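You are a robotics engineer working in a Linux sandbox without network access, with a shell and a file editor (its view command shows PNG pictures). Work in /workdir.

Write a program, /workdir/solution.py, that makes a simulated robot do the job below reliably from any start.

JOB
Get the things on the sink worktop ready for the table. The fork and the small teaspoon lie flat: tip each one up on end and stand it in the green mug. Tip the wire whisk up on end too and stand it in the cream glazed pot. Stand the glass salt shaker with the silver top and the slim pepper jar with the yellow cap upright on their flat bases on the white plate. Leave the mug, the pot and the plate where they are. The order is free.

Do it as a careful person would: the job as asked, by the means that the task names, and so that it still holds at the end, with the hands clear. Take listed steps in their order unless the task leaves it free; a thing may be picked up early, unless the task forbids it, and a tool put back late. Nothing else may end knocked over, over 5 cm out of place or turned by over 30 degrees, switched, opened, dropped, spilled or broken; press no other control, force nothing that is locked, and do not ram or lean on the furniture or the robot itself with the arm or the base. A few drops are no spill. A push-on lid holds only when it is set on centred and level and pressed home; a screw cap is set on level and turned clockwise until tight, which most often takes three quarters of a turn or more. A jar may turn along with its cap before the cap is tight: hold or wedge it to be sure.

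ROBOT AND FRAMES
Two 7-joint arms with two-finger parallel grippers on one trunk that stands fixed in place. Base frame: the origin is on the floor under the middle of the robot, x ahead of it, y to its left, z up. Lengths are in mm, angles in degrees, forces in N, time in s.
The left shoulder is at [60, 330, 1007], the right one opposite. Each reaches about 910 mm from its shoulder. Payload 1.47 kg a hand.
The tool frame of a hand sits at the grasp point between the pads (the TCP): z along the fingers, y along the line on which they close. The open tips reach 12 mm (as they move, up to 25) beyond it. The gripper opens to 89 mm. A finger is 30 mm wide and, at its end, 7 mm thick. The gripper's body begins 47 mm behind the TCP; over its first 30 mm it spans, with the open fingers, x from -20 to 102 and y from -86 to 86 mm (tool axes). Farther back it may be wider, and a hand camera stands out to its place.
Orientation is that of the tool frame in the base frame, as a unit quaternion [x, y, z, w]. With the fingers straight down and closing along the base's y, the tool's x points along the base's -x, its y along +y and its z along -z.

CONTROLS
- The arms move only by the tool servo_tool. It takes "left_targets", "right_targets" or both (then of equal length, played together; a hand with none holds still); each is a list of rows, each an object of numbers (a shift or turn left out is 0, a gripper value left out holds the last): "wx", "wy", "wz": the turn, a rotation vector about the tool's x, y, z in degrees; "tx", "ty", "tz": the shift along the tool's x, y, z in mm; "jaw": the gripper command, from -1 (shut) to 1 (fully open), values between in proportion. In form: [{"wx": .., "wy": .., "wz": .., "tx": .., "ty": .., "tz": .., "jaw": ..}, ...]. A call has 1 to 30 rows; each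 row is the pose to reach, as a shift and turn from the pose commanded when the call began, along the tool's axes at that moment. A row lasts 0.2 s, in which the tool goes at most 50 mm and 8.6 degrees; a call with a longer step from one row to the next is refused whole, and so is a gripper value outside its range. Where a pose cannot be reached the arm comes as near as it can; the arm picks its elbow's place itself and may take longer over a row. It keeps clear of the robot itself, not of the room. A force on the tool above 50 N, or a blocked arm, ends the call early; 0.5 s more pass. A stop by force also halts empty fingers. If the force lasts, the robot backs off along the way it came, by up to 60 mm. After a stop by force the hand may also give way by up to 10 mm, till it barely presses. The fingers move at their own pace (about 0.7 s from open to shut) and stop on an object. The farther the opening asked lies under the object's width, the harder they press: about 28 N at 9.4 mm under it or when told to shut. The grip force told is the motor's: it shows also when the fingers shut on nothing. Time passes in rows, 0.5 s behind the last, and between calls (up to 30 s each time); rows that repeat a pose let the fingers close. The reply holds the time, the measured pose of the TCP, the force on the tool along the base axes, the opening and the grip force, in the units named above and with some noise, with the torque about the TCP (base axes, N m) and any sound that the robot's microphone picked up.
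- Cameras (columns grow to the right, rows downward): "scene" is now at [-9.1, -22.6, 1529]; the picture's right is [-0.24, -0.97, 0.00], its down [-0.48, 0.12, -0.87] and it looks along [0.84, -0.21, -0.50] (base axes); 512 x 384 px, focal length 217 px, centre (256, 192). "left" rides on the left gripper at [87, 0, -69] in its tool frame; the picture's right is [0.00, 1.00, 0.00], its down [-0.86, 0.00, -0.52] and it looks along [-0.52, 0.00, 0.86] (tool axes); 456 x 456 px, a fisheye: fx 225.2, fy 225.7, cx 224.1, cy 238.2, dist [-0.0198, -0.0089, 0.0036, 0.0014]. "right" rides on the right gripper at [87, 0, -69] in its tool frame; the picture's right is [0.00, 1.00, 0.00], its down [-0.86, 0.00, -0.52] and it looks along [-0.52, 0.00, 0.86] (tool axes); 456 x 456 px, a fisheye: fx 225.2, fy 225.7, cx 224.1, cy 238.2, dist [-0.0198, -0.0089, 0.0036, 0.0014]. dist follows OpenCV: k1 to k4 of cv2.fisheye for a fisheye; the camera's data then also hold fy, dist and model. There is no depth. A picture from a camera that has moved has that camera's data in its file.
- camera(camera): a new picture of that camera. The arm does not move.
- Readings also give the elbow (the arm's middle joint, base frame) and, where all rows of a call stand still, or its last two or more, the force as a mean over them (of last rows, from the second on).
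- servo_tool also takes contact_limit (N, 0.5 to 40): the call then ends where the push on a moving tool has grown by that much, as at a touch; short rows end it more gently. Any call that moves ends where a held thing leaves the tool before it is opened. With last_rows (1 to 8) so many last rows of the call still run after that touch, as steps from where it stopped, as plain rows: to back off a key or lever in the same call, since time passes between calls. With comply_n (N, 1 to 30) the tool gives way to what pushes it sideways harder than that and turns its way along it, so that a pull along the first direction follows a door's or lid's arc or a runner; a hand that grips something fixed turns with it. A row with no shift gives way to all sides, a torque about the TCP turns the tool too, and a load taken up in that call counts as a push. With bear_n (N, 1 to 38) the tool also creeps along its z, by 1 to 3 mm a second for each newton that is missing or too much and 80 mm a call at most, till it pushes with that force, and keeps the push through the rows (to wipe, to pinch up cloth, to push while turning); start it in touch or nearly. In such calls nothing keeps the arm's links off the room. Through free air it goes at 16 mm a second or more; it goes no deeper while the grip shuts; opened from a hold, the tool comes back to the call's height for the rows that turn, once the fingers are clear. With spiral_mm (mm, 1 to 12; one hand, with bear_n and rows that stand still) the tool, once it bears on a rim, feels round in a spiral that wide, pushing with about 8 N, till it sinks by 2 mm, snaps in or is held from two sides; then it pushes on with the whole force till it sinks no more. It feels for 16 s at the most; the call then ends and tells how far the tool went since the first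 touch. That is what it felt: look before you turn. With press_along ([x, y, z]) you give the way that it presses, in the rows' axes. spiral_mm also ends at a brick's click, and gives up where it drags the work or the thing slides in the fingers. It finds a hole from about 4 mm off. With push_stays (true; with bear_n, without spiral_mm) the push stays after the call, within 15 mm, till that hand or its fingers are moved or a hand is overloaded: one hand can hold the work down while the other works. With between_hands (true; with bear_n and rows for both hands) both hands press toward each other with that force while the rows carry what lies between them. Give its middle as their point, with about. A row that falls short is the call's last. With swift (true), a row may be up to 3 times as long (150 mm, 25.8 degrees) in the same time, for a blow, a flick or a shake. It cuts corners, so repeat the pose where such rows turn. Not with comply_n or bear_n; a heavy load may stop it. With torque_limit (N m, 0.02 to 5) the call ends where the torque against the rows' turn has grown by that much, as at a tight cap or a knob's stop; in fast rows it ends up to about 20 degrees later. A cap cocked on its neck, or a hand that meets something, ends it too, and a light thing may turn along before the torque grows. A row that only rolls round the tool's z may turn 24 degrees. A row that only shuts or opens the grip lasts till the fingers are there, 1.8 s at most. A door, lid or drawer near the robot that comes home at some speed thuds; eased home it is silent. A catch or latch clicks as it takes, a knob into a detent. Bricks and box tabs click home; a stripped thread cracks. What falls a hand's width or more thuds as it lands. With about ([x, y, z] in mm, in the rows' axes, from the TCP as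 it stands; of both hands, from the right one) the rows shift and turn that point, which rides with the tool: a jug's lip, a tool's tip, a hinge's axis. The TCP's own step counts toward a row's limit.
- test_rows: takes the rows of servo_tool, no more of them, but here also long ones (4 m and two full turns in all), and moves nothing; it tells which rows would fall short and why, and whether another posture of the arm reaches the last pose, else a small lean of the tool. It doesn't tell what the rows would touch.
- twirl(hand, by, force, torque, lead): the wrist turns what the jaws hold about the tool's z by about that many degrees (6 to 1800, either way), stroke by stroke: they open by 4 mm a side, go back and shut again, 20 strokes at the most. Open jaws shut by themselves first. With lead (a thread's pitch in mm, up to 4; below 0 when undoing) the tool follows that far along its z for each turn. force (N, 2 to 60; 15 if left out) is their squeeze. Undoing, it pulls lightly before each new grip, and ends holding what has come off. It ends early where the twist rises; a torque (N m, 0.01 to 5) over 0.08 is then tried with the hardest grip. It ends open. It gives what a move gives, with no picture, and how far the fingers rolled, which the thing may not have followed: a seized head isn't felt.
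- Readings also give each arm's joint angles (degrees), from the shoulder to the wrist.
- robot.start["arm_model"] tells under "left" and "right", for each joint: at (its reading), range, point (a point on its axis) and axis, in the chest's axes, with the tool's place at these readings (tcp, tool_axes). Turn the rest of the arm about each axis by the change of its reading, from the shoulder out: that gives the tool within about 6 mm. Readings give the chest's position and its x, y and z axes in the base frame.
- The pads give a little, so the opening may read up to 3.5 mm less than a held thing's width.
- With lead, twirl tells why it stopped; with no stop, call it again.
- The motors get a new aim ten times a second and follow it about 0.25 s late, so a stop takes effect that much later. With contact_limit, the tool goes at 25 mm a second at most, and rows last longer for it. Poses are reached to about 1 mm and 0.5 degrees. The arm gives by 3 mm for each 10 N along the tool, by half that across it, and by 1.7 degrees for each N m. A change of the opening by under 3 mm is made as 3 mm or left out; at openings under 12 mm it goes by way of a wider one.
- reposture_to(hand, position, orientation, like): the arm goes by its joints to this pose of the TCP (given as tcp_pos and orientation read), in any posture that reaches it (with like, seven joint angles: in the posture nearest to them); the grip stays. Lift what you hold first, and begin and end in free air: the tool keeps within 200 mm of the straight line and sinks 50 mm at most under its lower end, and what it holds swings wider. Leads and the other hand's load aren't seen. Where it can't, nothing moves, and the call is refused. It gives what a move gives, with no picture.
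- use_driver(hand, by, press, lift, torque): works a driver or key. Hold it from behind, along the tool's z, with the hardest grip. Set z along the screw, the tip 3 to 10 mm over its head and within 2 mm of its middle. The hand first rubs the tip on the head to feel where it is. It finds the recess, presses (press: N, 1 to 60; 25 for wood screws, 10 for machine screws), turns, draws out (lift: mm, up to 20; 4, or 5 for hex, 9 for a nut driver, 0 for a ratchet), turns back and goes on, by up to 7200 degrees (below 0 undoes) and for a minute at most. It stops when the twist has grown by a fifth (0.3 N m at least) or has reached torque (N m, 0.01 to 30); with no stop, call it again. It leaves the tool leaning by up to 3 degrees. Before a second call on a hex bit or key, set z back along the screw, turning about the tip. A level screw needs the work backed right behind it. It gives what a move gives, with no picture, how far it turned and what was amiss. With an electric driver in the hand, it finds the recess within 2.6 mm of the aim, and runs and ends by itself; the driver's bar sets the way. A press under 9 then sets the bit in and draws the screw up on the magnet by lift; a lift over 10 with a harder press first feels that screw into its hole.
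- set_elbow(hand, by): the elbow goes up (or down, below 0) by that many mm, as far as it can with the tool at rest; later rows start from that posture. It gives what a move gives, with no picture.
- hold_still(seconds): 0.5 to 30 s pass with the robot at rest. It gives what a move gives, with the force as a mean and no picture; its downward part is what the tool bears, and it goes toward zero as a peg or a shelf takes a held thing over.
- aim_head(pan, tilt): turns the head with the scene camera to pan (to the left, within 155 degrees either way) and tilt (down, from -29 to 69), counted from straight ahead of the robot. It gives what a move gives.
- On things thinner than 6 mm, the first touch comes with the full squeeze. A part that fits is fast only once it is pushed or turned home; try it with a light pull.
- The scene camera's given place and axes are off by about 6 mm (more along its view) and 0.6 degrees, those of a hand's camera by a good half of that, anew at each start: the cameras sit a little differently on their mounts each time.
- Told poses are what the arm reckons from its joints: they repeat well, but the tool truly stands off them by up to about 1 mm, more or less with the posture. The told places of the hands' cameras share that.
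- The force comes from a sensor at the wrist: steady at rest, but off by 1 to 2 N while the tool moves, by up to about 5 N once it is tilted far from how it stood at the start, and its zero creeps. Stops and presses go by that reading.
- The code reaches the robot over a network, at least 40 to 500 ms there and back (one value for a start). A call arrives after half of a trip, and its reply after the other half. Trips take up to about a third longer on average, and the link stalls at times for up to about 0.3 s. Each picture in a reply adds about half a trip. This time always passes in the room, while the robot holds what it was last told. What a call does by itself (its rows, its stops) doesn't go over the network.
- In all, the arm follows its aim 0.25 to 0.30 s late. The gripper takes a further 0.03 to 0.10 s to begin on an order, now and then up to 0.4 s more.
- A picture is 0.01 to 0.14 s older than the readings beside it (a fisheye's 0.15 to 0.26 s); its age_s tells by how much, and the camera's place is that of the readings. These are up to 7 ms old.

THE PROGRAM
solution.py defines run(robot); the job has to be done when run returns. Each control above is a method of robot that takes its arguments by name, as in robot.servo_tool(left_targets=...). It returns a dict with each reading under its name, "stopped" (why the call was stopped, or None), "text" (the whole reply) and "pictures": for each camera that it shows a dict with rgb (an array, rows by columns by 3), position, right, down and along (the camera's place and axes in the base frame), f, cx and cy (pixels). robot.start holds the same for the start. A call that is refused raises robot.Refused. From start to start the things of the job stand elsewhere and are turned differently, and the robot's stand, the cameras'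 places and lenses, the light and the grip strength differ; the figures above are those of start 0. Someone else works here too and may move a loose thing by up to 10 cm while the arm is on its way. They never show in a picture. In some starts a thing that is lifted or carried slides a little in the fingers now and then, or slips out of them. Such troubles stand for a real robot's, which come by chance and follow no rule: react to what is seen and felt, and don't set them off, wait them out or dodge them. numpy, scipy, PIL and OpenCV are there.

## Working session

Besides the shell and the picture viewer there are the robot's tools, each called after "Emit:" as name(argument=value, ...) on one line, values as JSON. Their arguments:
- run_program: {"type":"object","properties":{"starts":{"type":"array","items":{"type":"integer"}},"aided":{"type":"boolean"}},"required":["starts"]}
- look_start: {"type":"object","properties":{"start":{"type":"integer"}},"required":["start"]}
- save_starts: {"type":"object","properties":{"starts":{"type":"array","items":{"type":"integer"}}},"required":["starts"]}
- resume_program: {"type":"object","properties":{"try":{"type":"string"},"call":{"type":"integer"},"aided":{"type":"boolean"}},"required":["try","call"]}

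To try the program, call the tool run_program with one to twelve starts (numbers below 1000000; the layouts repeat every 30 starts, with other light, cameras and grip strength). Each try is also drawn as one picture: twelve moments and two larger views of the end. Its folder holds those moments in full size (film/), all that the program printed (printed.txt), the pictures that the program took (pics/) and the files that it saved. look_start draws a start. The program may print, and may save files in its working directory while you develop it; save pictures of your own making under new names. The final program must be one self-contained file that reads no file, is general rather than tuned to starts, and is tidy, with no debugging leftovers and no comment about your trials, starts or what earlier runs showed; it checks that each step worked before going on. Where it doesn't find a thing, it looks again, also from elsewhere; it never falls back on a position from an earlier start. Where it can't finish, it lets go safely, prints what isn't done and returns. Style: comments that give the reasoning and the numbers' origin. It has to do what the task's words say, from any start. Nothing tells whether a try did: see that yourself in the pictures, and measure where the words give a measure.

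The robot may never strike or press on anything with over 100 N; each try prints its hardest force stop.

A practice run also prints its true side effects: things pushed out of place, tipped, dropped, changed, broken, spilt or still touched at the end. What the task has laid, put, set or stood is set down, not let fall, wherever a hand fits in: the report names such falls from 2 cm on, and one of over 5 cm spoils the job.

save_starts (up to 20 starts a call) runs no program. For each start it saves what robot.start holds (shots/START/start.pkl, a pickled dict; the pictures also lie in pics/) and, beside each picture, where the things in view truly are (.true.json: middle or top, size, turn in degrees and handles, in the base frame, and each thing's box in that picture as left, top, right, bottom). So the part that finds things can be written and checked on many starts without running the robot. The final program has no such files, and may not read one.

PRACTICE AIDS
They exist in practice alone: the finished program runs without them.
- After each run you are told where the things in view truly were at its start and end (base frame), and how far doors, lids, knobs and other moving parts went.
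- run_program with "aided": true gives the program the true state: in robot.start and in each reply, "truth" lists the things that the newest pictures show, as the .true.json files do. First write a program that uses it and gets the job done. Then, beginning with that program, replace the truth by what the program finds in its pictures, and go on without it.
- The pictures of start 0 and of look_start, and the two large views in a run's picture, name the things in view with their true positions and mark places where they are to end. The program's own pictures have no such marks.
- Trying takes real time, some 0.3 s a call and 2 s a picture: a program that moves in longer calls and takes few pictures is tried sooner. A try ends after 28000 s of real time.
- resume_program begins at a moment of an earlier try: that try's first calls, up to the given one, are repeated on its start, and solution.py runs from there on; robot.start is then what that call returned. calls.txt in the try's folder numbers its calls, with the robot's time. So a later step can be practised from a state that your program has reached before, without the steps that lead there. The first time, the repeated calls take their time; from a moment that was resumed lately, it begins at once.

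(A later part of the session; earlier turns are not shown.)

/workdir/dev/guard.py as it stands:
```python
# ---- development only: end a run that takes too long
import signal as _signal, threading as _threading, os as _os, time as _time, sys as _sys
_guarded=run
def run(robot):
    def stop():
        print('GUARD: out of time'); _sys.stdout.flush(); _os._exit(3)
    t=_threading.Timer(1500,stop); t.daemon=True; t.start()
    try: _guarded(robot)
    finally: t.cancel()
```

```bash
cd /workdir; ls; ls src; wc -l src/*; cat dev/build.py; cat src/00_head.py src/10_arm.py src/20_things.py src/30_room.py
```

```text
dev
pics
runs
shots
solution.py
src
start0
00_head.py
10_arm.py
20_things.py
30_room.py
40_rig.py
50_plan.py
55_views.py
60_see.py
65_match.py
70_find.py
80_job.py
  100 src/00_head.py
  126 src/10_arm.py
  103 src/20_things.py
  148 src/30_room.py
  106 src/40_rig.py
  408 src/50_plan.py
   29 src/55_views.py
   91 src/60_see.py
  117 src/65_match.py
   27 src/70_find.py
  227 src/80_job.py
 1482 total
import sys,lib
src=lib.source(sys.argv[1])
for f in sys.argv[2:]+(['guard.py'] if sys.argv[2:] else []): src+=open('/workdir/dev/'+f).read()
open('/workdir/solution.py','w').write(src)
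compile(src,'solution.py','exec')
"""Stand fork and teaspoon in the mug, the whisk in the pot, and salt and pepper on the plate.

Everything is in the base frame, in mm and (unless named otherwise) radians.
"""
from functools import cached_property

import cv2
import numpy as np
from scipy.optimize import minimize
from scipy.spatial.transform import Rotation, Slerp
from scipy.special import expit

HANDS = ("left", "right")
EX, EY, EZ = np.eye(3)
TOP = 910.0       # height of the worktop, a standard kitchen height; each pick confirms it by touch
OPEN = 89.0       # the jaws' full opening


# --------------------------------------------------------------------------- small geometry

def unit(v):
    v = np.asarray(v, float)
    return v / np.maximum(np.linalg.norm(v, axis=-1, keepdims=True), 1e-9)


def turn(axis, angle):
    """Rotation matrices about one unit axis, for an array of angles."""
    k = np.cross(np.eye(3), axis)
    a = np.asarray(angle, float)[..., None, None]
    return np.eye(3) + np.sin(a) * k + (1 - np.cos(a)) * (k @ k)


def apply(rot, v):
    return (rot @ np.asarray(v, float)[..., None])[..., 0]


def inverse(rot):
    return np.swapaxes(rot, -1, -2)


def pose(pos, rot):
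    """4x4 poses from (arrays of) positions and rotation matrices."""
    pos, rot = np.asarray(pos, float), np.asarray(rot, float)
    out = np.zeros(np.broadcast_shapes(pos.shape[:-1], rot.shape[:-2]) + (4, 4))
    out[..., :3, :3], out[..., :3, 3], out[..., 3, 3] = rot, pos, 1
    return out


def shifted(frame, by):
    return pose(frame[..., :3, 3] + by, frame[..., :3, :3])


def carried(frame, points):
    """Points (n, 3) given in a frame (or in an array of frames), in base coordinates."""
    return points @ inverse(frame[..., :3, :3]) + frame[..., None, :3, 3]


def gap_between(a, b):
    """How far two poses lie apart: (mm, degrees)."""
    angle = Rotation.from_matrix(a[:3, :3].T @ b[:3, :3]).magnitude()
    return np.linalg.norm(a[:3, 3] - b[:3, 3]), np.degrees(angle)


def row_lengths(tools, step):
    """The steps between poses (..., n, 4, 4), in servo rows of `step` mm or 7 degrees (8.6 are allowed)."""
    shift = np.linalg.norm(np.diff(tools[..., :3, 3], axis=-2), axis=-1)
    cos = ((tools[..., 1:, :3, :3] * tools[..., :-1, :3, :3]).sum((-1, -2)) - 1) / 2
    return np.maximum(shift / step, np.degrees(np.arccos(np.clip(cos, -1, 1))) / 7)


def as_rows(tools, step):
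    """Evenly spaced poses, one for each servo row, along the way through `tools`; the first is left out."""
    tools = np.asarray(tools)
    at = np.r_[0, np.cumsum(row_lengths(tools, step) + 1e-6)]
    t = np.linspace(0, at[-1], int(at[-1]) + 2)[1:]
    rot = Slerp(at, Rotation.from_matrix(tools[:, :3, :3]))(t).as_matrix()
    return pose(np.stack([np.interp(t, at, tools[:, k, 3]) for k in range(3)], -1), rot)


def heading(angle):
    angle = np.asarray(angle, float)
    return np.stack([np.cos(angle), np.sin(angle), 0 * angle], -1)


def ramp(x):
    """Rises smoothly from 0 at x = 0 to 1 at x = 1."""
    x = np.clip(x, 0, 1)
    return x * x * (3 - 2 * x)


def grid(*axes):
    """All combinations of the given values, one flat array for each."""
    return [a.ravel() for a in np.meshgrid(*axes, indexing="ij")]


def hand_turn(yaw, tilt):
    """Fingers tilted from straight down toward the heading yaw; the camera trails at tilt 0."""
    return turn(EZ, yaw) @ turn(EY, np.pi - np.asarray(tilt, float))


# --------------------------------------------------------------------------- the arms

# Balls that enclose an arm standing straight up, measured in side views of the robot:
# link, then x, y (outward) and z from the shoulder, then radius. The links zigzag well off their axes.
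ARM_BALLS = np.array([
    (1, 0, -75, 55, 58), (1, 0, -75, 110, 60), (1, 0, -5, 110, 58),
    (2, 0, 0, 170, 52), (2, 15, -10, 230, 52), (2, 52, -25, 293, 52), (2, 52, 20, 293, 50),
    (3, 52, 68, 293, 50), (3, 15, 78, 340, 48), (3, -22, 70, 388, 54), (3, -25, 5, 388, 56),
    (3, -25, 0, 445, 54), (4, -25, 0, 500, 54), (4, -25, 25, 555, 52), (4, -25, 45, 600, 46),
    (4, -25, 42, 636, 48), (5, -25, -22, 636, 48), (5, -65, -15, 636, 50), (5, -101, 0, 640, 52),
    (5, -101, 0, 690, 52)], float)
# The gripper's body and camera in the tool frame: x, y, z, radius.
BODY_BALLS = np.array([(0, 0, -150, 52), (0, 12, -114, 50), (0, -12, -114, 50), (0, 22, -73, 27),
                       (0, -22, -73, 27), (88, 0, -82, 28), (58, 0, -105, 18)], float)
# Joint ranges used, in degrees. They stay inside the true ones, since the servo swings the elbow
# far round when a joint nears its end; joint 4 is straight at 23 degrees.
JOINT_RANGE = np.radians([(-150, 150), (-60, 100), (-160, 160), (35, 155), (-163, 163), (-82, 155), (-165, 165)])


def tip_reach(width):
    """How far the tips stand beyond the TCP: a parabola through 12 mm when open and 25 at the most."""
    return 25.1 - (width - 20.0) ** 2 / 370.0


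def hand_balls(width):
    """Balls round the gripper at an opening: fingers 30 mm wide, 7 mm thick at the tip, then flaring."""
    y, z = width / 2, tip_reach(width)
    finger = np.array([(-11, y + 3.5, z - 4, 4), (0, y + 3.5, z - 4, 4), (11, y + 3.5, z - 4, 4),
                       (-8, y + 6, z - 16, 8), (8, y + 6, z - 16, 8), (-8, y + 7, z - 30, 8),
                       (8, y + 7, z - 30, 8), (0, y + 14, z - 48, 18), (0, 45 + 0.19 * width, -62, 25)])
    return np.vstack([BODY_BALLS, finger, finger * [1, -1, 1, 1]])


class Arm:
    """Kinematics of one arm, from the model that the robot tells."""

    def __init__(self, start, hand):
        model = start["arm_model"][hand]
        chest = pose(start["chest position"], np.array(start["chest axes"]).T)
        self.side = 1 if hand == "left" else -1
        self.points = carried(chest, np.array(model["point"]))
        self.axes = unit(np.array(model["axis"]) @ chest[:3, :3].T)
        tool = chest @ pose(model["tcp"], Rotation.from_matrix(np.array(model["tool_axes"]).T).as_matrix())
        # Restate the model at all joints zero, where the axes lie along z and y in turn.
        links = self.links(-np.radians(model["at"]))
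        self.points = np.array([carried(f, p[None])[0] for f, p in zip(links, self.points)])
        self.axes = np.array([f[:3, :3] @ a for f, a in zip(links, self.axes)])
        self.tool = links[6] @ tool
        self.shoulder = self.points[0]
        self.home = np.radians(start[hand + "_joint angles"])

    def links(self, q):
        frames, frame = [], np.eye(4)
        for i in range(7):
            rot = turn(self.axes[i], q[..., i])
            frame = frame @ pose(self.points[i] - rot @ self.points[i], rot)
            frames.append(frame)
        return frames

    def forward(self, q):
        return self.links(q)[6] @ self.tool

    def balls(self, q):
        """Centres of ARM_BALLS, and the tool's pose."""
        links = self.links(q)
        local = self.shoulder + ARM_BALLS[:, 1:4] * [1, self.side, 1]
        parts = [carried(links[k], local[ARM_BALLS[:, 0] == k]) for k in range(1, 6)]
        return np.concatenate(parts, -2), links[6] @ self.tool

    def solve(self, tools, step=5.0):
        """All postures for tool poses (n, 4, 4), with joint 7 tried every `step` degrees.

        With joint 7 given, the wrist's centre is known, and the rest follows in closed form.
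        Returns the index of the pose for each posture, and the postures.
        """
        sign = np.sign(self.axes[:, 1] + self.axes[:, 2])
        upper, fore = self.points[3] - self.shoulder, self.points[4] - self.points[3]
        index, t7 = grid(np.arange(len(tools)), np.radians(np.arange(-160, 161, step)))
        r6 = tools[index, :3, :3] @ self.tool[:3, :3].T @ turn(EZ, -t7)
        wrist = tools[index, :3, 3] - r6 @ (self.tool[:3, 3] - self.points[4]) - self.shoulder
        cos = ((wrist ** 2).sum(-1) - upper @ upper - fore @ fore) / (2 * np.linalg.norm(upper) * np.linalg.norm(fore))
        t4 = np.arctan2(upper[0], upper[2]) - np.arctan2(fore[0], fore[2]) + np.arccos(np.clip(cos, -1, 1))
        v, w = turn(EY, -t4) @ upper + fore, apply(inverse(r6), wrist)
        keep = (t4 > JOINT_RANGE[3, 0]) & (np.abs(w[:, 1]) < np.abs(v[:, 0]))
        index, t7, r6, t4, v, w = (a[keep] for a in (index, t7, r6, t4, v, w))
        found = []
        roll = np.arcsin(-w[:, 1] / v[:, 0])
        for t5 in (roll, np.pi - roll):
            t6 = np.arctan2(v[:, 0] * np.cos(t5), v[:, 2]) - np.arctan2(w[:, 0], w[:, 2])
            r3 = r6 @ turn(EY, -t6) @ turn(EZ, -t5) @ turn(EY, -t4)
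            t1, t3 = np.arctan2(r3[:, 1, 2], r3[:, 0, 2]), np.arctan2(r3[:, 2, 1], -r3[:, 2, 0])
            t2 = np.arccos(np.clip(r3[:, 2, 2], -1, 1))
            found.append(np.stack([t1, t2, t3, t4, t5, t6, t7], -1))
            found.append(np.stack([t1 + np.pi, -t2, t3 + np.pi, t4, t5, t6, t7], -1))
        q = (np.concatenate(found) * sign + np.pi) % (2 * np.pi) - np.pi
        keep = joint_room(q) > 0
        return np.tile(index, 4)[keep], q[keep]

    def follow(self, q, tools):
        """The postures that the servo takes along tool poses (..., n, 4, 4): it moves the joints as little as it can.

        Also returns whether the way stays within the arm's reach and the joint ranges.
        """
        q = np.broadcast_to(q, tools.shape[:-3] + (7,))
        least_room = np.minimum(joint_room(q), 0) - np.radians(3)
        path = []
        for goal in np.moveaxis(tools, -3, 0):
            for _ in range(2):
                links = np.stack(self.links(q), -3)
                now = links[..., 6, :, :] @ self.tool
                twist = np.cross(now[..., :3, :3], goal[..., :3, :3], axis=-2).sum(-1) / 2
                error = np.concatenate([(goal - now)[..., :3, 3] / 300, twist], -1)
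                axes = apply(links[..., :3, :3], self.axes)
                lever = now[..., None, :3, 3] - apply(links[..., :3, :3], self.points) - links[..., :3, 3]
                jac = np.concatenate([np.cross(axes, lever) / 300, axes], -1)
                q = q + (jac @ np.linalg.solve(inverse(jac) @ jac + 1e-4 * np.eye(6), error[..., None]))[..., 0]
            path.append(q)
        path = np.stack(path, -2)
        short = np.linalg.norm((self.forward(path) - tools)[..., :3, 3], axis=-1).max(-1)
        return path, (short < 2) & (joint_room(path).min(-1) > least_room)


def joint_room(q):
    return np.minimum(q - JOINT_RANGE[:, 0], JOINT_RANGE[:, 1] - q).min(-1)


# --------------------------------------------------------------------------- the things

class Vessel:
    """Mug, pot or plate: round, with its outer and inner radius, its rim's and its floor's height."""

    def __init__(self, name, outer, inner, rim, floor):
        self.name, self.outer, self.inner, self.rim, self.floor = name, outer, inner, TOP + rim, TOP + floor


class Item:
    """A loose thing, described as it lies: x runs to the end that will be its foot, z is up.

    The profile's rows are x, half the width there, and the height of the centre line.
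    """

    def __init__(self, name, vessel, profile, grips, tilts, thick, middle=(), round_=False, stands=False):
        self.name, self.vessel, self.thick = name, vessel, thick
        self.grips, self.tilts, self.middle = grips, tilts, middle
        self.round, self.stands = round_, stands
        self.profile = np.array(profile, float)
        self.ends = self.profile[[0, -1], 0]
        # The line on which it stands runs from the foot to the point 80 mm up, where it meets a mug's rim.
        self.foot = self.centre_line(self.ends[1])
        self.up = unit(self.centre_line(self.ends[1] - 80) - self.foot)
        x = np.linspace(self.ends[0] + 6, self.ends[1] - 6, int(np.ptp(self.ends) / 22) + 2)
        self.balls = np.c_[self.centre_line(x), np.maximum(self.half_width(x), 6)]

    def half_width(self, x):
        return np.interp(x, self.profile[:, 0], self.profile[:, 1])

    def centre_line(self, x):
        x = np.asarray(x, float)
        return np.stack([x, 0 * x, np.interp(x, self.profile[:, 0], self.profile[:, 2])], -1)

    def skin(self):
        """Points on its surface: both edges of a flat thing, rings round a round one."""
        x = np.linspace(*self.ends, 40)
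        angle = np.arange(0, 2 * np.pi, np.pi / 4 if self.round else np.pi)
        ring = np.stack([0 * angle, np.cos(angle), np.sin(angle)], -1)
        return (self.centre_line(x)[:, None] + self.half_width(x)[:, None, None] * ring).reshape(-1, 3)

    def rods(self, frame):
        """The thing as an obstacle: a rod for each third of its length."""
        cuts = np.linspace(*self.ends, 4)
        rods = []
        for a, b in zip(cuts[:-1], cuts[1:]):
            radius = self.half_width(np.linspace(a, b, 6)).max()
            inset = 0.4 * radius
            ends = carried(frame, self.centre_line([a + inset, b - inset]))
            rods.append(np.r_[ends.ravel(), radius])
        return rods


# All sizes were measured in close pictures from above and from the side.
MUG = Vessel("mug", outer=43, inner=39, rim=80, floor=5)
POT = Vessel("pot", outer=107, inner=84, rim=215, floor=10)
PLATE = Vessel("plate", outer=101, inner=58, rim=20, floor=6)
# Cutlery and whisk go in head first, held near the handle's end, so the hand stays above the rim.
SPOON = Item("teaspoon", MUG, [(-70, 3, 1.5), (-66, 4.5, 1.5), (-45, 4, 2), (-20, 3.2, 7), (10, 2.2, 13), (24, 2.2, 13),
                               (28, 5, 12), (35, 11, 11), (48, 14, 10), (60, 11.5, 10), (67, 6, 10), (70, 0, 10)],
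             grips=(-32, -38), tilts=(0, 8, -8), middle=(8, -8), thick=8)
FORK = Item("fork", MUG, [(-97, 3, 3), (-92, 5.5, 2), (-60, 5, 4), (-20, 3.3, 9), (5, 2.5, 13), (15, 3.5, 12),
                          (25, 8, 10), (33, 11.5, 7), (50, 12.3, 2), (65, 12, 2), (80, 11.6, 10), (97, 11, 22)],
            grips=(-30, -45, -60), tilts=(0, 12, 24, -12), middle=(-5, -35, -65), thick=10)
WHISK = Item("whisk", POT, [(-145, 4, 9.5), (-134, 4, 10), (-133, 10.3, 10), (-19, 10.3, 17.6), (-18, 4, 17.7),
                            (10, 8, 19.5), (40, 17, 21.5), (70, 24, 23.5), (95, 27, 25), (120, 24, 26.7),
                            (138, 13, 28), (145, 0, 28.4)],
             grips=(-108, -118, -98), tilts=(0, 12, 24, 36, -12, -24), middle=(-45, -80, -115), thick=21, round_=True)
SALT = Item("salt shaker", PLATE, [(-44, 5, 17), (-40, 11, 17), (-34, 15, 17.5), (-22, 15, 18), (-10, 17.5, 18.5),
                                   (20, 20, 20), (44, 21, 21)],
            grips=(-12,), tilts=(15, 30, 45, 60, 0), middle=(0,), thick=36, round_=True, stands=True)
PEPPER = Item("pepper jar", PLATE, [(-52, 19.5, 21.5), (-34, 19.5, 21.5), (-33, 17, 21.5), (-28, 17, 21.5),
                                    (-22, 21.5, 21.5), (51, 21.5, 21.5)],
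              grips=(-12,), tilts=(15, 30, 45, 60, 0), middle=(0,), thick=43, round_=True, stands=True)
ITEMS = (SPOON, FORK, WHISK, SALT, PEPPER)
VESSELS = (MUG, POT, PLATE)


def lying(xy, yaw, z=TOP):
    """The frame of a thing that lies flat with its foot toward yaw."""
    xy = np.asarray(xy, float)
    return pose(np.concatenate([xy, z + 0 * xy[..., :1]], -1), turn(EZ, yaw))


def erect(item, yaw):
    """Rotations that stand a thing on its foot; what was its upper side then looks away from yaw."""
    return turn(EZ, np.asarray(yaw) + np.pi) @ turn(EY, np.arctan2(-item.up[0], item.up[2]))


def standing(item, xy, yaw=0.0, z=TOP):
    """The frame of a shaker that stands on its base at xy."""
    xy, rot = np.asarray(xy, float), erect(item, yaw)
    return pose(np.concatenate([xy, z + 0 * xy[..., :1]], -1) - apply(rot, item.foot), rot)


def is_upright(item, frame):
    return (frame[:3, :3] @ item.up)[2] > 0.5


def foot_of(item, frame):
    return carried(frame, item.foot[None])[..., 0, :]


# --------------------------------------------------------------------------- the room

DEPTH = 610.0     # the worktop from its front edge to its back edge
FREE_LENGTH = 620.0   # from the worktop's end to the sink's rim
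FENCE_GAP = 35.0  # the fence's posts stand 40 mm behind the worktop; 5 mm allow for error


class Room:
    """What the arm has to keep clear of.

    The worktop's frame has its origin at the free front corner, x toward the fence, y toward the sink.
    """

    def __init__(self, worktop, drums=(), rods=()):
        self.worktop = worktop
        tap = carried(worktop, np.array([[480.0, 910.0, 0.0]]))[0]
        # Upright drums (x, y, radius, top): the tap with its spout, the robot's neck and head, and
        # the room beside each shoulder, where a laden table may stand.
        fixed = [(tap[0], tap[1], 150, 1300), (-40, 0, 120, 1650), (-50, 850, 380, 1100), (-50, -850, 380, 1100)]
        self.drums = np.array(fixed + list(drums), np.float32)
        # Rods with round ends: both ends and the radius.
        self.rods = np.array(list(rods), np.float32).reshape(-1, 7)

    def on_top(self, points):
        """How far points lie inside the free part of the worktop, seen from above."""
        local = (points - self.worktop[:3, 3]) @ self.worktop[:3, :3]
        x, y = local[..., 0], local[..., 1]
        return np.minimum(np.minimum(x, DEPTH - x), np.minimum(y, FREE_LENGTH - y))

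    def clearance(self, centres, radii, top=True):
        """The smallest gap of each set of balls (..., n, 3) to the room."""
        p = centres.astype(np.float32)
        x, y, z = p[..., 0], p[..., 1], p[..., 2]
        gap = DEPTH + FENCE_GAP - (p - self.worktop[:3, 3]) @ self.worktop[:3, 0]
        if top:
            gap = np.minimum(gap, z - TOP)
        for cx, cy, radius, height in self.drums:
            out, over = np.hypot(x - cx, y - cy) - radius, z - height
            inside = np.minimum(np.maximum(out, over), 0)
            gap = np.minimum(gap, np.hypot(np.maximum(out, 0), np.maximum(over, 0)) + inside)
        for rod in self.rods:
            gap = np.minimum(gap, rod_distance(p, rod[:3], rod[3:6]) - rod[6])
        return (gap - radii).min(-1)


def rod_distance(points, a, b):
    d, along = points - a, b - a
    t = np.clip(d @ along / (along @ along + 1e-6), 0, 1)
    d = d - t[..., None] * along
    return np.sqrt(np.einsum("...i,...i", d, d))


def arm_rods(arm, q):
    """A resting arm as a few rods, for the other one to keep clear of."""
    centres, tool = arm.balls(q)
    hand = carried(tool, np.array([(0, 0, -150), (0, 0, -40), (88, 0, -82), (0, 60, -20), (0, -60, -20)], float))
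    pairs = [(centres[0], centres[1], 62), (centres[2], centres[5], 58), (centres[5], centres[7], 52),
             (centres[7], centres[9], 56), (centres[10], centres[16], 58), (centres[15], centres[18], 54),
             (centres[18], hand[0], 54), (hand[0], hand[1], 60), (hand[0], hand[2], 32), (hand[3], hand[4], 42)]
    return [np.r_[a, b, r] for a, b, r in pairs]


# --------------------------------------------------------------------------- free moves

class Body:
    """An arm with its jaws at some opening, in a room."""

    def __init__(self, arm, room, width):
        self.arm, self.room = arm, room
        self.hand = hand_balls(width)

    def arm_clearance(self, q):
        centres, tool = self.arm.balls(q)
        return self._arm_clearance(centres, tool)

    def _arm_clearance(self, centres, tool):
        gap = self.room.clearance(centres, ARM_BALLS[:, 4])
        # The camera can fold back onto the arm's own links up to the forearm.
        camera = carried(tool, BODY_BALLS[5:6, :3])
        own = np.linalg.norm(centres[..., :15, :] - camera, axis=-1) - ARM_BALLS[:15, 4] - BODY_BALLS[5, 3]
        return np.minimum(gap, own.min(-1))

    def hand_clearance(self, tools, touching=False):
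        """With `touching`, the fingers may reach the worktop; the gripper's body never may."""
        centres = carried(tools, self.hand[:, :3])
        gap = self.room.clearance(centres, self.hand[:, 3], top=not touching)
        big = self.hand[:, 3] > 15
        return np.minimum(gap, (centres[..., big, 2] - self.hand[big, 3] - TOP).min(-1))

    def clearance(self, q):
        """The smallest gap of arm and hand."""
        centres, tool = self.arm.balls(q)
        return np.minimum(self._arm_clearance(centres, tool), self.hand_clearance(tool))

    def can_follow(self, q, *tools, least=8.0):
        """The posture after the servo's straight moves through the tool poses; None if the arm cannot make them."""
        path, fine = self.arm.follow(q, as_rows([self.arm.forward(q), *tools], 25))
        gap = self.arm_clearance(np.vstack([q, path]))
        return path[-1] if fine and gap.min() > min(least, gap[0] - 1) else None


def find_route(body, start, goal):
    """Postures to pass through, joined by straight lines in joint space; None if no way is found.

    Two via points are moved about by the cross-entropy method until the way is short and clear.
    """
    wanted, least = 35.0, 15.0
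    ends = body.clearance(np.array([start, goal]))
    weight = np.array([1, 1, 0.8, 0.8, 0.4, 0.4, 0.3])

    def judge(ways, steps):
        t = (np.arange(steps) + 0.5)[:, None] / steps
        q = (ways[:, :-1, None] + t * np.diff(ways, axis=1)[:, :, None]).reshape(len(ways), -1, 7)
        gap = body.clearance(q)
        # Next to an end that is itself tight, the gap need only grow as the arm leaves it.
        eased = np.minimum(ends[0] + 25 * np.linalg.norm(q - start, axis=-1),
                           ends[1] + 25 * np.linalg.norm(q - goal, axis=-1)) - 3
        fault = np.maximum(np.minimum(least, eased) - gap, 0).max(1)
        cost = np.linalg.norm(np.diff(ways, axis=1) * weight, axis=-1).sum(1)
        cost += 0.05 * np.maximum(np.minimum(wanted, eased) - gap, 0).max(1)
        return cost + 0.3 * fault + 2 * (fault > 0), fault

    def is_clear(way):
        steps = int(np.abs(np.diff(way, axis=0)).max() / 0.015) + 2
        return judge(way[None], steps)[1][0] <= 0

    straight = np.array([start, goal])
    if is_clear(straight):
        return straight
    rng = np.random.default_rng(0)
    for spread, steps in ((0.2, 8), (0.45, 12), (0.8, 16)):
        mean = start + np.array([[1 / 3], [2 / 3]]) * (goal - start)
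        sigma, best = np.full((2, 7), spread), mean
        for _ in range(14):
            # Half of the scatter moves both via points together, which lifts a whole stretch.
            via = mean + sigma * (rng.normal(size=(90, 2, 7)) + rng.normal(size=(90, 1, 7))) / np.sqrt(2)
            via[0] = best
            via = np.clip(via, *JOINT_RANGE.T)
            ways = np.concatenate([np.broadcast_to(start, (90, 1, 7)), via, np.broadcast_to(goal, (90, 1, 7))], 1)
            order = np.argsort(judge(ways, steps)[0])[:14]
            best, mean = via[order[0]], via[order].mean(0)
            sigma = 0.4 * sigma + 0.6 * via[order].std(0) + 0.005
        for way in ways[order[:5]]:
            if is_clear(way):
                return way
    return None
```

```bash
cd /workdir; cat src/40_rig.py src/50_plan.py
```

```text
# --------------------------------------------------------------------------- driving the robot

# With joint 6 bent backward, reposture_to may take another posture than it is asked for.
# It is therefore aimed only at postures with joint 6 above this; the servo does the rest.
WRIST_BENT = np.radians(10)


class Setback(Exception):
    """A step did not go as planned; the job looks again and tries anew."""


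class Rig:
    """The robot's controls, with poses as 4x4 matrices and the last readings at hand."""

    def __init__(self, robot):
        self.robot = robot
        self.now = dict(robot.start)
        self.arms = {hand: Arm(robot.start, hand) for hand in HANDS}

    def _note(self, reply):
        self.now.update(reply)
        return reply["stopped"]

    def joints(self, hand):
        return np.radians(self.now[hand + "_joint angles"])

    def tool(self, hand):
        return pose(self.now[hand + "_tcp_pos"], Rotation.from_quat(self.now[hand + "_orientation"]).as_matrix())

    def width(self, hand):
        return self.now[hand + "_grip_width"]

    def force(self, hand):
        return np.array(self.now[hand + "_contact_force"])

    def rest(self, seconds=0.5):
        self._note(self.robot.hold_still(seconds=seconds))

    def jaws(self, hand, width):
        """Sets the opening; 0 shuts with the full grip. Repeated rows let the fingers settle."""
        row = {"jaw": float(np.clip(2 * width / OPEN - 1, -1, 1))}
        return self._note(self.robot.servo_tool(**{hand + "_targets": [row] * 3}))

    def glide(self, hand, tools, step=20.0, touch=None):
        """Moves the tool through poses at `step` mm a row; with `touch` (N) it ends at a contact.

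        Returns why it stopped early, or None.
        """
        limit = {} if touch is None else {"contact_limit": touch}
        poses = as_rows([self.tool(hand), *tools], step)
        # 24 rows turn by less than half a turn, so a row's rotation vector is never in doubt.
        for part in np.array_split(poses, (len(poses) + 23) // 24):
            moves = np.linalg.inv(self.tool(hand)) @ part
            rows = np.c_[moves[:, :3, 3], Rotation.from_matrix(moves[:, :3, :3]).as_rotvec(degrees=True)]
            rows = [dict(zip(("tx", "ty", "tz", "wx", "wy", "wz"), row)) for row in rows.tolist()]
            stopped = self._note(self.robot.servo_tool(**{hand + "_targets": rows}, **limit))
            if stopped:
                return stopped
            off, turned = gap_between(self.tool(hand), part[-1])
            if off > 8 or turned > 4:
                return "the arm fell short"
        return None

    def line(self, hand, goal, step=20.0, touch=None):
        return self.glide(hand, [goal], step, touch)

    def swing(self, hand, goal, splits=2):
        """Moves straight in joint space; a move that the robot refuses is tried in halves."""
        tool = self.arms[hand].forward(goal)
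        try:
            stopped = self._note(self.robot.reposture_to(
                hand=hand, position=tool[:3, 3].tolist(), like=np.degrees(goal).tolist(),
                orientation=Rotation.from_matrix(tool[:3, :3]).as_quat().tolist()))
        except self.robot.Refused as refusal:
            if splits == 0:
                raise Setback(f"the {hand} arm refused a move: {refusal}")
            self.swing(hand, (self.joints(hand) + goal) / 2, splits - 1)
            return self.swing(hand, goal, splits - 1)
        if stopped:
            raise Setback(stopped)
        # With the upper arm upright, joints 1 and 3 may trade some 20 degrees without moving the elbow.
        if np.abs(self.joints(hand) - goal).max() > np.radians(25):
            raise Setback(f"the {hand} arm took another posture than was asked")

    def travel(self, hand, body, way):
        """Follows a route in legs so short that the robot has no cause to seek a way of its own."""
        t = np.linspace(0, 1, 9)[:, None]
        for a, b in zip(way[:-1], way[1:]):
            for legs in range(1, 6):
                stops = a + np.linspace(0, 1, legs + 1)[:, None] * (b - a)
                tools = body.arm.forward(stops[:-1, None] + t * (b - a) / legs)
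                tcp = tools[..., :3, 3]
                astray = np.linalg.norm(tcp - (tcp[:, :1] + t * (tcp[:, -1:] - tcp[:, :1])), axis=-1).max()
                sunk = (np.minimum(tcp[:, 0, 2], tcp[:, -1, 2]) - tcp[..., 2].min(1)).max()
                if astray < 100 and sunk < 25:     # half of what reposture_to allows itself
                    break
            for stop, leg in zip(stops[1:], tools):
                if stop[5] > WRIST_BENT or body.can_follow(self.joints(hand), *leg[1:]) is None:
                    self.swing(hand, stop)
                elif stopped := self.glide(hand, leg[1:], step=40):
                    raise Setback(stopped)

    def picture(self, camera):
        return self.robot.camera(camera=camera)["pictures"][camera]


# --------------------------------------------------------------------------- what is known of the scene

class Scene:
    """Where things are believed to be."""

    def __init__(self, worktop, arms):
        self.worktop, self.arms = worktop, arms
        self.vessels = {}     # vessel -> xy of its middle
        self.items = {}       # item -> frame
        self.placed = set()   # items that are in or on their vessel
        self.parked = {hand: parking_posture(arm, worktop) for hand, arm in arms.items()}

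    def spot(self, x, y):
        """Points on the worktop, from its own coordinates."""
        return carried(self.worktop, np.c_[x, y, 0 * np.asarray(x)])

    def drums(self, without=()):
        """The vessels as upright drums: x, y, radius, top."""
        drums = [(*xy, vessel.outer, vessel.rim) for vessel, xy in self.vessels.items() if vessel not in without]
        if MUG in self.vessels and MUG not in without:      # its handle reaches 75 mm from the middle
            drums.append((*self.vessels[MUG], 75, MUG.rim - 8))
        return drums

    def room(self, hand, without=(), bare=None, other=None):
        """The obstacles for one arm, with the other one parked or in the posture `other`.

        Things `without` are left out, and the hand may dip into the mouth of the vessel `bare`.
        """
        drums, rods = self.drums([*without, bare]), []
        if len(self.vessels) < len(VESSELS):    # until they are found, the tallest may stand anywhere
            drums.append((*self.spot(305, 310)[0, :2], 440, POT.rim))
        if bare is not None:
            xy, half = self.vessels[bare], (bare.outer - bare.inner) / 2
            ring = np.r_[xy, bare.rim - half] + heading(np.arange(13) * np.pi / 6) * (bare.inner + half)
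            rods += [np.r_[a, b, half] for a, b in zip(ring[:-1], ring[1:])]
            drums.append((*xy, 75 if bare is MUG else bare.outer, bare.rim - 2 * half - 5))
        for item, frame in self.items.items():
            if item not in without:
                rods += item.rods(frame)
        idle = other_hand(hand)
        return Room(self.worktop, drums, rods + arm_rods(self.arms[idle], self.parked[idle] if other is None else other))

    def body(self, hand, width, **which):
        return Body(self.arms[hand], self.room(hand, **which), width)

    def terrain(self, without):
        """All that stands on the worktop but one item, as upright drums."""
        drums = [np.array(self.drums())]
        for item, frame in self.items.items():
            if item is not without:
                centres, radii = carried(frame, item.balls[:, :3]), item.balls[:, 3]
                drums.append(np.c_[centres[:, :2], radii + 3, centres[:, 2] + radii])
        return np.vstack(drums).astype(np.float32)


def other_hand(hand):
    return HANDS[hand == "left"]


def parking_posture(arm, worktop):
    """The hand high in front of its own shoulder, as far out as the fence allows."""
    x, y, z, yaw, tilt = grid([200, 280, 360], [210, 270, 330], [1350, 1450], np.radians([0, 30]), np.radians([0, 25]))
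    index, q = arm.solve(pose(np.c_[x, arm.side * y, z], hand_turn(-arm.side * yaw, tilt)))
    gap = Body(arm, Room(worktop), OPEN).clearance(q)
    cost = (0.06 * np.maximum(40 - gap, 0) + (0.001 * x - 0.006 * y - 0.002 * z)[index]
            + 0.3 * np.linalg.norm(q - arm.home, axis=1) + 3 * np.maximum(np.radians(14) - joint_room(q), 0))
    return q[np.argmin(cost)]


# --------------------------------------------------------------------------- choosing grips and places

HOVER = 75.0      # the hand waits this far over a grip: the tips are then above the tallest shaker
BACK_OFF = 55.0   # the open fingers draw back this far, which frees the thickest thing
CLEAR = 12.0      # a load passes this far over things: three times the error of their measured places
LEAN = np.radians(20)   # enough that a utensil comes to rest against the rim on the side that was chosen


def opening_for(item):
    """13 mm of room on each side of the thing, less than the gap between cutlery laid side by side."""
    return item.thick + 26.0


def release_for(item):
    """On the plate the other shaker is near, so the jaws open by only 7 mm a side."""
    return item.thick + 14.0 if item.stands else opening_for(item)


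def grips_for(item, upright, anywhere=False):
    """Tool poses in the thing's frame, and what speaks against each.

    With `anywhere`, they are grips that serve only to move it on the worktop.
    """
    reach = tip_reach(item.thick)
    if upright:
        tilt, x = grid(np.radians([0, 20, 35, 50, -20, -35, -50, -65]), item.grips)
        rot = inverse(erect(item, 0.0)) @ hand_turn(0.0, tilt)
        # The pads' middle lies some 14 mm behind the tips.
        return pose(item.centre_line(x) - rot[:, :, 2] * (reach - 14), rot), 0.5 * np.abs(tilt) + 0.2 * (tilt < 0)
    places, tilts = (item.middle, range(-48, 49, 12)) if anywhere else (item.grips, item.tilts)
    tilt, flip, rank = grid(np.radians(tilts), [0, 1], np.arange(len(places)))
    rot = hand_turn(0.0, tilt) @ turn(EZ, np.pi * flip)
    # A thin handle is pinched with the tips' lower corner on the worktop, a thick one about its axis.
    tip = item.centre_line(np.array(places, float)[rank]) + rot[:, :, 2] * 12 * item.round
    tip[:, 2] = np.maximum(tip[:, 2] * item.round, 15 * np.abs(np.sin(tilt)) + 3 * item.round)
    # Tilted pads hold less of a handle; with the camera over the handle's end the hand can come lower.
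    cost = 0.4 * (tilt / np.abs(tilt).max()) ** 2 + 0.4 * flip * (not anywhere) + 0.2 * rank
    return pose(tip - rot[:, :, 2] * reach, rot), cost


def leaning_places(item, scene):
    """Frames in which a utensil has its foot on the vessel's floor and its handle just short of the rim."""
    vessel = item.vessel
    yaw, side = grid(np.radians(np.arange(0, 360, 15)), np.radians(np.arange(0, 360, 30)))
    toward = yaw + np.pi + side      # side 0 leans toward the hand
    rot = turn(EZ, toward) @ turn(EY, LEAN) @ turn(EZ, -toward) @ erect(item, yaw)
    skin = (item.skin() - item.foot) @ inverse(rot)
    rise = vessel.floor - skin[..., 2].min(1)
    inside = skin[..., 2] + rise[:, None] < vessel.rim + 2
    # Slide it toward the rim, leaving a fifth of the radius: a handle that wedges there pushes the vessel away.
    along = (skin * heading(toward)[:, None]).sum(-1)
    across = (skin * heading(toward + np.pi / 2)[:, None]).sum(-1)
    slack = np.sqrt(np.maximum((0.8 * vessel.inner) ** 2 - across ** 2, 0)) - along
    slide = np.where(inside, slack, np.inf).min(1)
    foot = np.r_[scene.vessels[vessel], 0] + heading(toward) * slide[:, None] + rise[:, None] * EZ
    frames = pose(foot - apply(rot, item.foot), rot)
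    # Flat cutlery rests best on its face; leaning on its edge it rolls over first.
    cost = (0.0 if item.round else 0.4) * np.abs(np.sin(side))
    for other in scene.placed:
        if other.vessel is vessel and other is not item:
            cost = cost + 0.1 * np.maximum(8 - way_down_gap(item, frames, other, scene.items[other]), 0)
    return frames, cost


def way_down_gap(item, frames, other, other_frame):
    """How near a thing comes to another while it is lowered into its place."""
    own, theirs = carried(frames, item.skin()), carried(other_frame, other.skin())
    d = own[:, :, None] - theirs
    d[..., 2] = np.maximum(d[..., 2], 0)     # on the way it passes through all higher places
    return np.linalg.norm(d, axis=-1).min((1, 2))


def plate_places(item, scene):
    """Frames in which a shaker stands on the plate's flat middle, with room for the other one."""
    # 30 mm from the middle the base stays 7 mm inside the flat, and two opposite shakers are 17 mm apart.
    where, yaw = grid(np.radians(np.arange(0, 360, 45)), np.radians(np.arange(0, 360, 20)))
    xy = scene.vessels[PLATE] + 30 * heading(where)[:, :2]
    gap = np.full(len(xy), np.inf)
    for other, frame in scene.items.items():
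        if other is not item:
            balls = np.linalg.norm(xy[:, None] - carried(frame, other.balls[:, :3])[:, :2], axis=-1) - other.balls[:, 3]
            gap = np.minimum(gap, balls.min(1) - item.half_width(item.ends[1]))
    cost = 0.1 * np.maximum(20 - gap, 0)
    if not any(other.stands for other in scene.placed - {item}):
        # The first one goes to the far side, out of the way of the hand that brings the second.
        cost += 1 - heading(where)[:, :2] @ unit(scene.vessels[PLATE])
    return standing(item, xy, yaw, PLATE.floor)[gap > 7], cost[gap > 7]


def places_for(item, scene):
    return plate_places(item, scene) if item.stands else leaning_places(item, scene)


def within_reach(arm, tools):
    """Joint 7's axis passes the wrist 247 mm behind the TCP and 76 mm from its centre, which reaches 646 mm."""
    return np.linalg.norm(tools[:, :3, 3] - 247 * tools[:, :3, 2] - arm.shoulder, axis=1) < 722


def good_postures(body, tools, keep=3, step=7.5, bent=WRIST_BENT):
    """The best few postures for each tool pose: index of the pose, posture, and what speaks against it."""
    near = np.flatnonzero(within_reach(body.arm, tools))
    index, q = body.arm.solve(tools[near], step)
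    # Unfolded postures with the elbow up are the easiest to get into and out of.
    plain = (np.abs(q[:, 0]) < np.radians(110)) & (np.abs(q[:, 2]) < np.radians(120)) & (q[:, 5] > bent)
    index, q = near[index[plain]], q[plain]
    gap = body.arm_clearance(q) if len(q) else np.zeros(0)
    cost = (0.04 * np.maximum(35 - gap, 0) + 3 * np.maximum(np.radians(14) - joint_room(q), 0)
            + 0.12 * (q[:, 0] ** 2 + q[:, 2] ** 2) + 0.04 * q[:, 4] ** 2)
    order = np.lexsort((cost, index))
    order = order[gap[order] > 12]
    rank = np.arange(len(order)) - np.searchsorted(index[order], index[order])
    # Neighbours in cost are nearly the same posture, so every third is taken.
    order = order[(rank % 3 == 0) & (rank < 3 * keep)]
    return index[order], q[order], cost[order]


class Visit:
    """The hand comes down from `above`, where q is a good posture, to `tool`, and leaves for `away`."""

    def __init__(self, body, frame, tool, above, away, q, cost):
        self.body, self.frame, self.tool, self.above, self.away = body, frame, tool, above, away
        self.q, self.cost = q, cost

    @cached_property
    def posture(self):
        """The posture at `tool`, or None if the arm cannot go there and away."""
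        q = self.body.can_follow(self.q, self.tool)
        return None if q is None or self.body.can_follow(q, self.away) is None else q


def visits(body, frames, grips, cost, rise, away, most, bent):
    """For each grip, the best visits to any of the frames; `away` gives the pose to leave for."""
    f, g = grid(np.arange(len(frames)), np.arange(len(grips)))
    tools = frames[f] @ grips[g]
    cost = np.broadcast_to(cost, (len(frames), len(grips))).ravel()
    live = np.flatnonzero(within_reach(body.arm, tools))
    gap = body.hand_clearance(tools[live], touching=True)
    live, gap = live[gap > 2], gap[gap > 2]
    for others in (away(tools[live]), shifted(tools[live], 0.3 * rise * EZ), shifted(tools[live], rise * EZ)):
        gap = np.minimum(gap, body.hand_clearance(others, touching=True))
    live, gap = live[gap > 2], gap[gap > 2]
    solvable = np.unique(body.arm.solve(tools[live], 10.0)[0])
    live, gap = live[solvable], gap[solvable]
    index, q, total = good_postures(body, shifted(tools[live], rise * EZ), bent=bent)
    total = total + cost[live[index]] + 0.05 * np.maximum(12 - gap[index], 0)
    found = [[] for _ in grips]
    for k in np.argsort(total):
        n = live[index[k]]
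        if len(found[g[n]]) < most:
            found[g[n]].append(Visit(body, frames[f[n]], tools[n], shifted(tools[n], rise * EZ), away(tools[n]),
                                     q[k], total[k]))
    return found


def picks(scene, hand, item, frames, grips, cost, most=40):
    body = scene.body(hand, opening_for(item), without=[item])
    return visits(body, frames, grips, cost, HOVER, lambda t: shifted(t, 30 * EZ), most, WRIST_BENT)


def settings(scene, hand, item, frames, grips, cost, vessel):
    """Visits that set the thing down in the given frames: in its vessel, or (None) on the worktop."""
    body = scene.body(hand, release_for(item), without=[item], bare=vessel if vessel in (MUG, POT) else None)
    rise = CLEAR + (vessel.rim - vessel.floor if vessel else 0)
    return visits(body, frames, grips, cost[:, None], rise, lambda t: shifted(t, -BACK_OFF * t[..., :3, 2]), 80, -np.pi)


def pairings(takes, puts, start):
    """(cost, grip's index, take, put) for the likeliest pairs with the same grip."""
    pairs = []
    for g, (some_takes, some_puts) in enumerate(zip(takes, puts)):
        if some_takes and some_puts:
            qa, qb = np.array([v.q for v in some_takes]), np.array([v.q for v in some_puts])
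            first = [v.cost for v in some_takes] + 0.05 * np.linalg.norm(qa - start, axis=1)
            cost = first[:, None] + [v.cost for v in some_puts] + 0.25 * np.linalg.norm(qa[:, None] - qb, axis=-1)
            # The best put for each take and the other way round, so that one bad visit does not spoil all.
            chosen = {(a, b) for a, b in enumerate(cost.argmin(1))} | {(a, b) for b, a in enumerate(cost.argmin(0))}
            pairs += [(cost[a, b], g, some_takes[a], some_puts[b]) for a, b in sorted(chosen)]
    return pairs


# --------------------------------------------------------------------------- carrying

CARRY_STEP = 25.0     # mm a row, that is 125 mm a second: too slow to topple a shaker that slips


def lift_over(terrain, centres, radii):
    """How far each set of balls (..., n, 3) has to be raised to pass over all the drums."""
    p, radii = centres.astype(np.float32), (radii + CLEAR).astype(np.float32)
    need = TOP + radii - p[..., 2]
    for x, y, radius, top in terrain:
        under = radii ** 2 - np.maximum(np.hypot(p[..., 0] - x, p[..., 1] - y) - radius, 0) ** 2
        need = np.where(under > 0, np.maximum(need, top + np.sqrt(np.abs(under)) - p[..., 2]), need)
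    return need.max(-1)


def fall_risk(scene, terrain, item, frames):
    """Roughly the chance that a thing which slips out in these frames ends beyond recovery."""
    middle = carried(frames, item.balls[:, :3].mean(0)[None])[..., 0, :]
    drop = np.maximum(middle[..., 2] - TOP - (45 if item.stands else 10), 0)
    scatter = 12 + (0.6 if item.stands else 0.25) * drop
    reach = np.min([np.linalg.norm((middle - arm.shoulder)[..., :2], axis=-1) for arm in scene.arms.values()], 0)
    crowd = (np.linalg.norm(middle[..., None, :2] - terrain[:, :2], axis=-1) - terrain[:, 2]).min(-1)
    # Over the edge all is lost; beyond 820 mm or close to other things it is hard to take again.
    return (expit(-Room(scene.worktop).on_top(middle) / scatter) + 0.6 * expit((reach - 820) / scatter)
            + 0.15 * expit((30 - crowd) / scatter) + (0.003 if item.stands else 0.0003) * drop)


def carry_ways(item, start, goal, count=160, steps=36):
    """Random ways from one frame to another at their own heights: a curve, a turn about the vertical, a tipping."""
    rng = np.random.default_rng(0)
    s = np.linspace(0, 1, steps)
    whole = Rotation.from_matrix(goal[:3, :3] @ start[:3, :3].T).as_quat()
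    yaw = (2 * np.arctan2(whole[2], whole[3]) + np.pi) % (2 * np.pi) - np.pi
    tip = Rotation.from_matrix(turn(EZ, -yaw) @ goal[:3, :3] @ start[:3, :3].T).as_rotvec()
    # A far turn may have to go the other way round, to stay within the range of the wrist.
    yaw = yaw - 2 * np.pi * np.sign(yaw) * (abs(yaw) > 1.6) * (np.arange(count)[:, None] % 2)

    def timing():
        begin = rng.uniform(0, 0.55, (count, 1))
        return ramp((s - begin) / rng.uniform(0.4, 1 - begin))

    rot = turn(EZ, yaw * timing()) @ turn(unit(tip), np.linalg.norm(tip) * timing()) @ start[:3, :3]
    middle = item.balls[:, :3].mean(0)
    a, b = carried(start, middle[None])[0], carried(goal, middle[None])[0]
    bends = rng.normal(size=(2, count, 1, 3)) * rng.uniform(0, 170, (count, 1, 1)) * [1, 1, 0]
    t = s[:, None]
    curve = a + t * (b - a) + 3 * t * (1 - t) * ((1 - t) * bends[0] + t * bends[1])
    return pose(curve - rot @ middle, rot), (np.arange(count) % 4 == 3)[:, None] * rng.uniform(0, 120, (count, 1)) * np.sin(np.pi * s)


def plan_carry(scene, item, grip, frame, q, put):
    """(cost, tool poses) from the posture q, with the thing in `frame`, to a pose over `put`; None if there is no way.

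    A thing can slip at any moment. So it is kept low, and over open worktop where it can be taken again.
    """
    body, terrain = put.body, scene.terrain(item)
    frames, extra = carry_ways(item, frame, put.frame)
    balls = np.vstack([item.balls, np.c_[carried(grip, hand_balls(item.thick)[:, :3]), hand_balls(item.thick)[:, 3]]])
    height = frames[..., 2, 3] + lift_over(terrain, carried(frames, balls[:, :3]), balls[:, 3]) + extra
    height[:, 0] = np.maximum(height[:, 0], frame[2, 3])
    height[:, -1] = np.maximum(height[:, -1], put.frame[2, 3] + (put.above - put.tool)[2, 3])
    # Start each climb early enough, at a slope of two, and one step before the obstacle.
    run = np.cumsum(np.pad(CARRY_STEP * row_lengths(frames @ grip, CARRY_STEP), ((0, 0), (1, 0))), 1)
    apart = np.maximum(np.abs(run[:, :, None] - run[:, None]) - run[:, -1:, None] / run.shape[1], 0)
    frames[..., 2, 3] = (height[:, None] - 2 * apart).max(-1)
    tools = np.concatenate([np.broadcast_to(frame @ grip, (len(frames), 1, 4, 4)), frames @ grip], 1)
    cost = (row_lengths(tools, CARRY_STEP) * (0.02 + 0.3 * fall_risk(scene, terrain, item, frames))).sum(1)
    cost += 100 * ~within_reach(body.arm, tools.reshape(-1, 4, 4)).reshape(len(tools), -1).all(1)
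    # The safest ways, and some others in case that the arm can follow none of those.
    order = np.argsort(cost)
    order = np.r_[order[:20], order[20::7]]
    tools, cost = tools[order], cost[order]
    down = tools[:, -1:] + np.linspace(0, 1, 9)[1:, None, None] * (put.tool - tools[:, -1:])
    path, fine = body.arm.follow(q, np.concatenate([tools, down], 1))
    gap = body.arm_clearance(path[:, ::2]).min(1)
    cost += 0.04 * np.maximum(30 - gap, 0) + 4 * np.maximum(np.radians(8) - joint_room(path).min(1), 0)
    for k in [k for k in np.argsort(cost) if fine[k] and gap[k] > 8][:3]:
        if body.can_follow(q, *tools[k, 1:], put.tool, put.away) is not None:
            return cost[k], tools[k, 1:]
    return None


# --------------------------------------------------------------------------- whole plans

class Plan:
    def __init__(self, hand, grip, take, put, vessel):
        self.hand, self.grip, self.take, self.put, self.vessel = hand, grip, take, put, vessel


def spins_of(item, frame):
    """The frames that look the same as this one: a standing shaker can be taken from any side."""
    if not is_upright(item, frame):
        return frame[None]
    foot = foot_of(item, frame)
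    return standing(item, np.tile(foot[:2], (24, 1)), np.radians(np.arange(0, 360, 15)), foot[2])


def plan_between(scene, item, grips, grip_cost, frames, frame_cost, vessel):
    """How to take a thing where it is and set it down in one of the frames; None if neither arm can."""
    pairs = []
    for hand in HANDS:
        takes = picks(scene, hand, item, spins_of(item, scene.items[item]), grips, grip_cost)
        takes = [[v for v in some[:12] if v.posture is not None] for some in takes]
        usable = [g for g, some in enumerate(takes) if some]
        if usable:
            puts = settings(scene, hand, item, frames, grips[usable], frame_cost, vessel)
            found = pairings([takes[g] for g in usable], puts, scene.parked[hand])
            pairs += [(cost, usable[g], take, put, hand) for cost, g, take, put in found]
    tried, plans = [], []
    for cost, g, take, put, hand in sorted(pairs, key=lambda pair: pair[0])[:600]:
        # Working out a carry takes a while, so pairs much like one already tried are passed over.
        key = np.r_[take.q, put.q, 9 * (hand == "left")]
        if any(np.abs(key - old).max() < 0.3 for old in tried) or put.posture is None:
            continue
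        tried.append(key)
        carry = plan_carry(scene, item, grips[g], take.frame, take.posture, put)
        if carry is not None:
            plans.append((cost + carry[0], Plan(hand, grips[g], take, put, vessel)))
        if len(plans) == 4 or len(tried) == 14:
            break
    return min(plans, key=lambda plan: plan[0])[1] if plans else None


def plan_transfer(scene, item):
    """How to put a thing in its place in one go."""
    grips = grips_for(item, is_upright(item, scene.items[item]))
    return plan_between(scene, item, *grips, *places_for(item, scene), item.vessel)


def plan_relay(scene, item):
    """How to lay a thing on a free spot of the worktop from which it can be put in its place."""
    frame = scene.items[item]
    upright = is_upright(item, frame)
    x, y, yaw = grid(np.arange(110, DEPTH - 80, 55), np.arange(90, FREE_LENGTH - 80, 55), np.radians(np.arange(0, 360, 30)))
    xy = scene.spot(x, y)[:, :2]
    spots = standing(item, xy, yaw) if upright else lying(xy, yaw)
    room, balls = scene.room("left", without=[item]), carried(spots, item.balls[:, :3])
    free = (room.on_top(balls).min(1) > 40) & (room.clearance(balls, item.balls[:, 3], top=False) > 25)
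    spots = spots[free]
    grips, grip_cost = grips_for(item, upright)
    places, place_cost = places_for(item, scene)
    onward = []
    for hand in HANDS:
        puts = settings(scene, hand, item, places, grips, place_cost, item.vessel)
        usable = [g for g, some in enumerate(puts) if any(v.posture is not None for v in some[:10])]
        usable = sorted(usable, key=lambda g: grip_cost[g] + puts[g][0].cost)[:4]
        if usable:
            cost = np.array([grip_cost[g] + puts[g][0].cost for g in usable])
            for g, some in zip(usable, picks(scene, hand, item, spots, grips[usable], cost, 400)):
                ends = np.array([v.q for v in puts[g][:30]])
                onward += [(v.cost + 0.4 * np.linalg.norm(v.q - ends, axis=1).min(), v.frame) for v in some]
    if not onward:
        return None
    onward.sort(key=lambda entry: entry[0])
    first = np.sort(np.unique(np.array([frame for _, frame in onward]), axis=0, return_index=True)[1])[:150]
    spot_cost, spots = (np.array([onward[k][column] for k in first]) for column in (0, 1))
    return plan_between(scene, item, *grips_for(item, upright, anywhere=True), spots, spot_cost, None)
```

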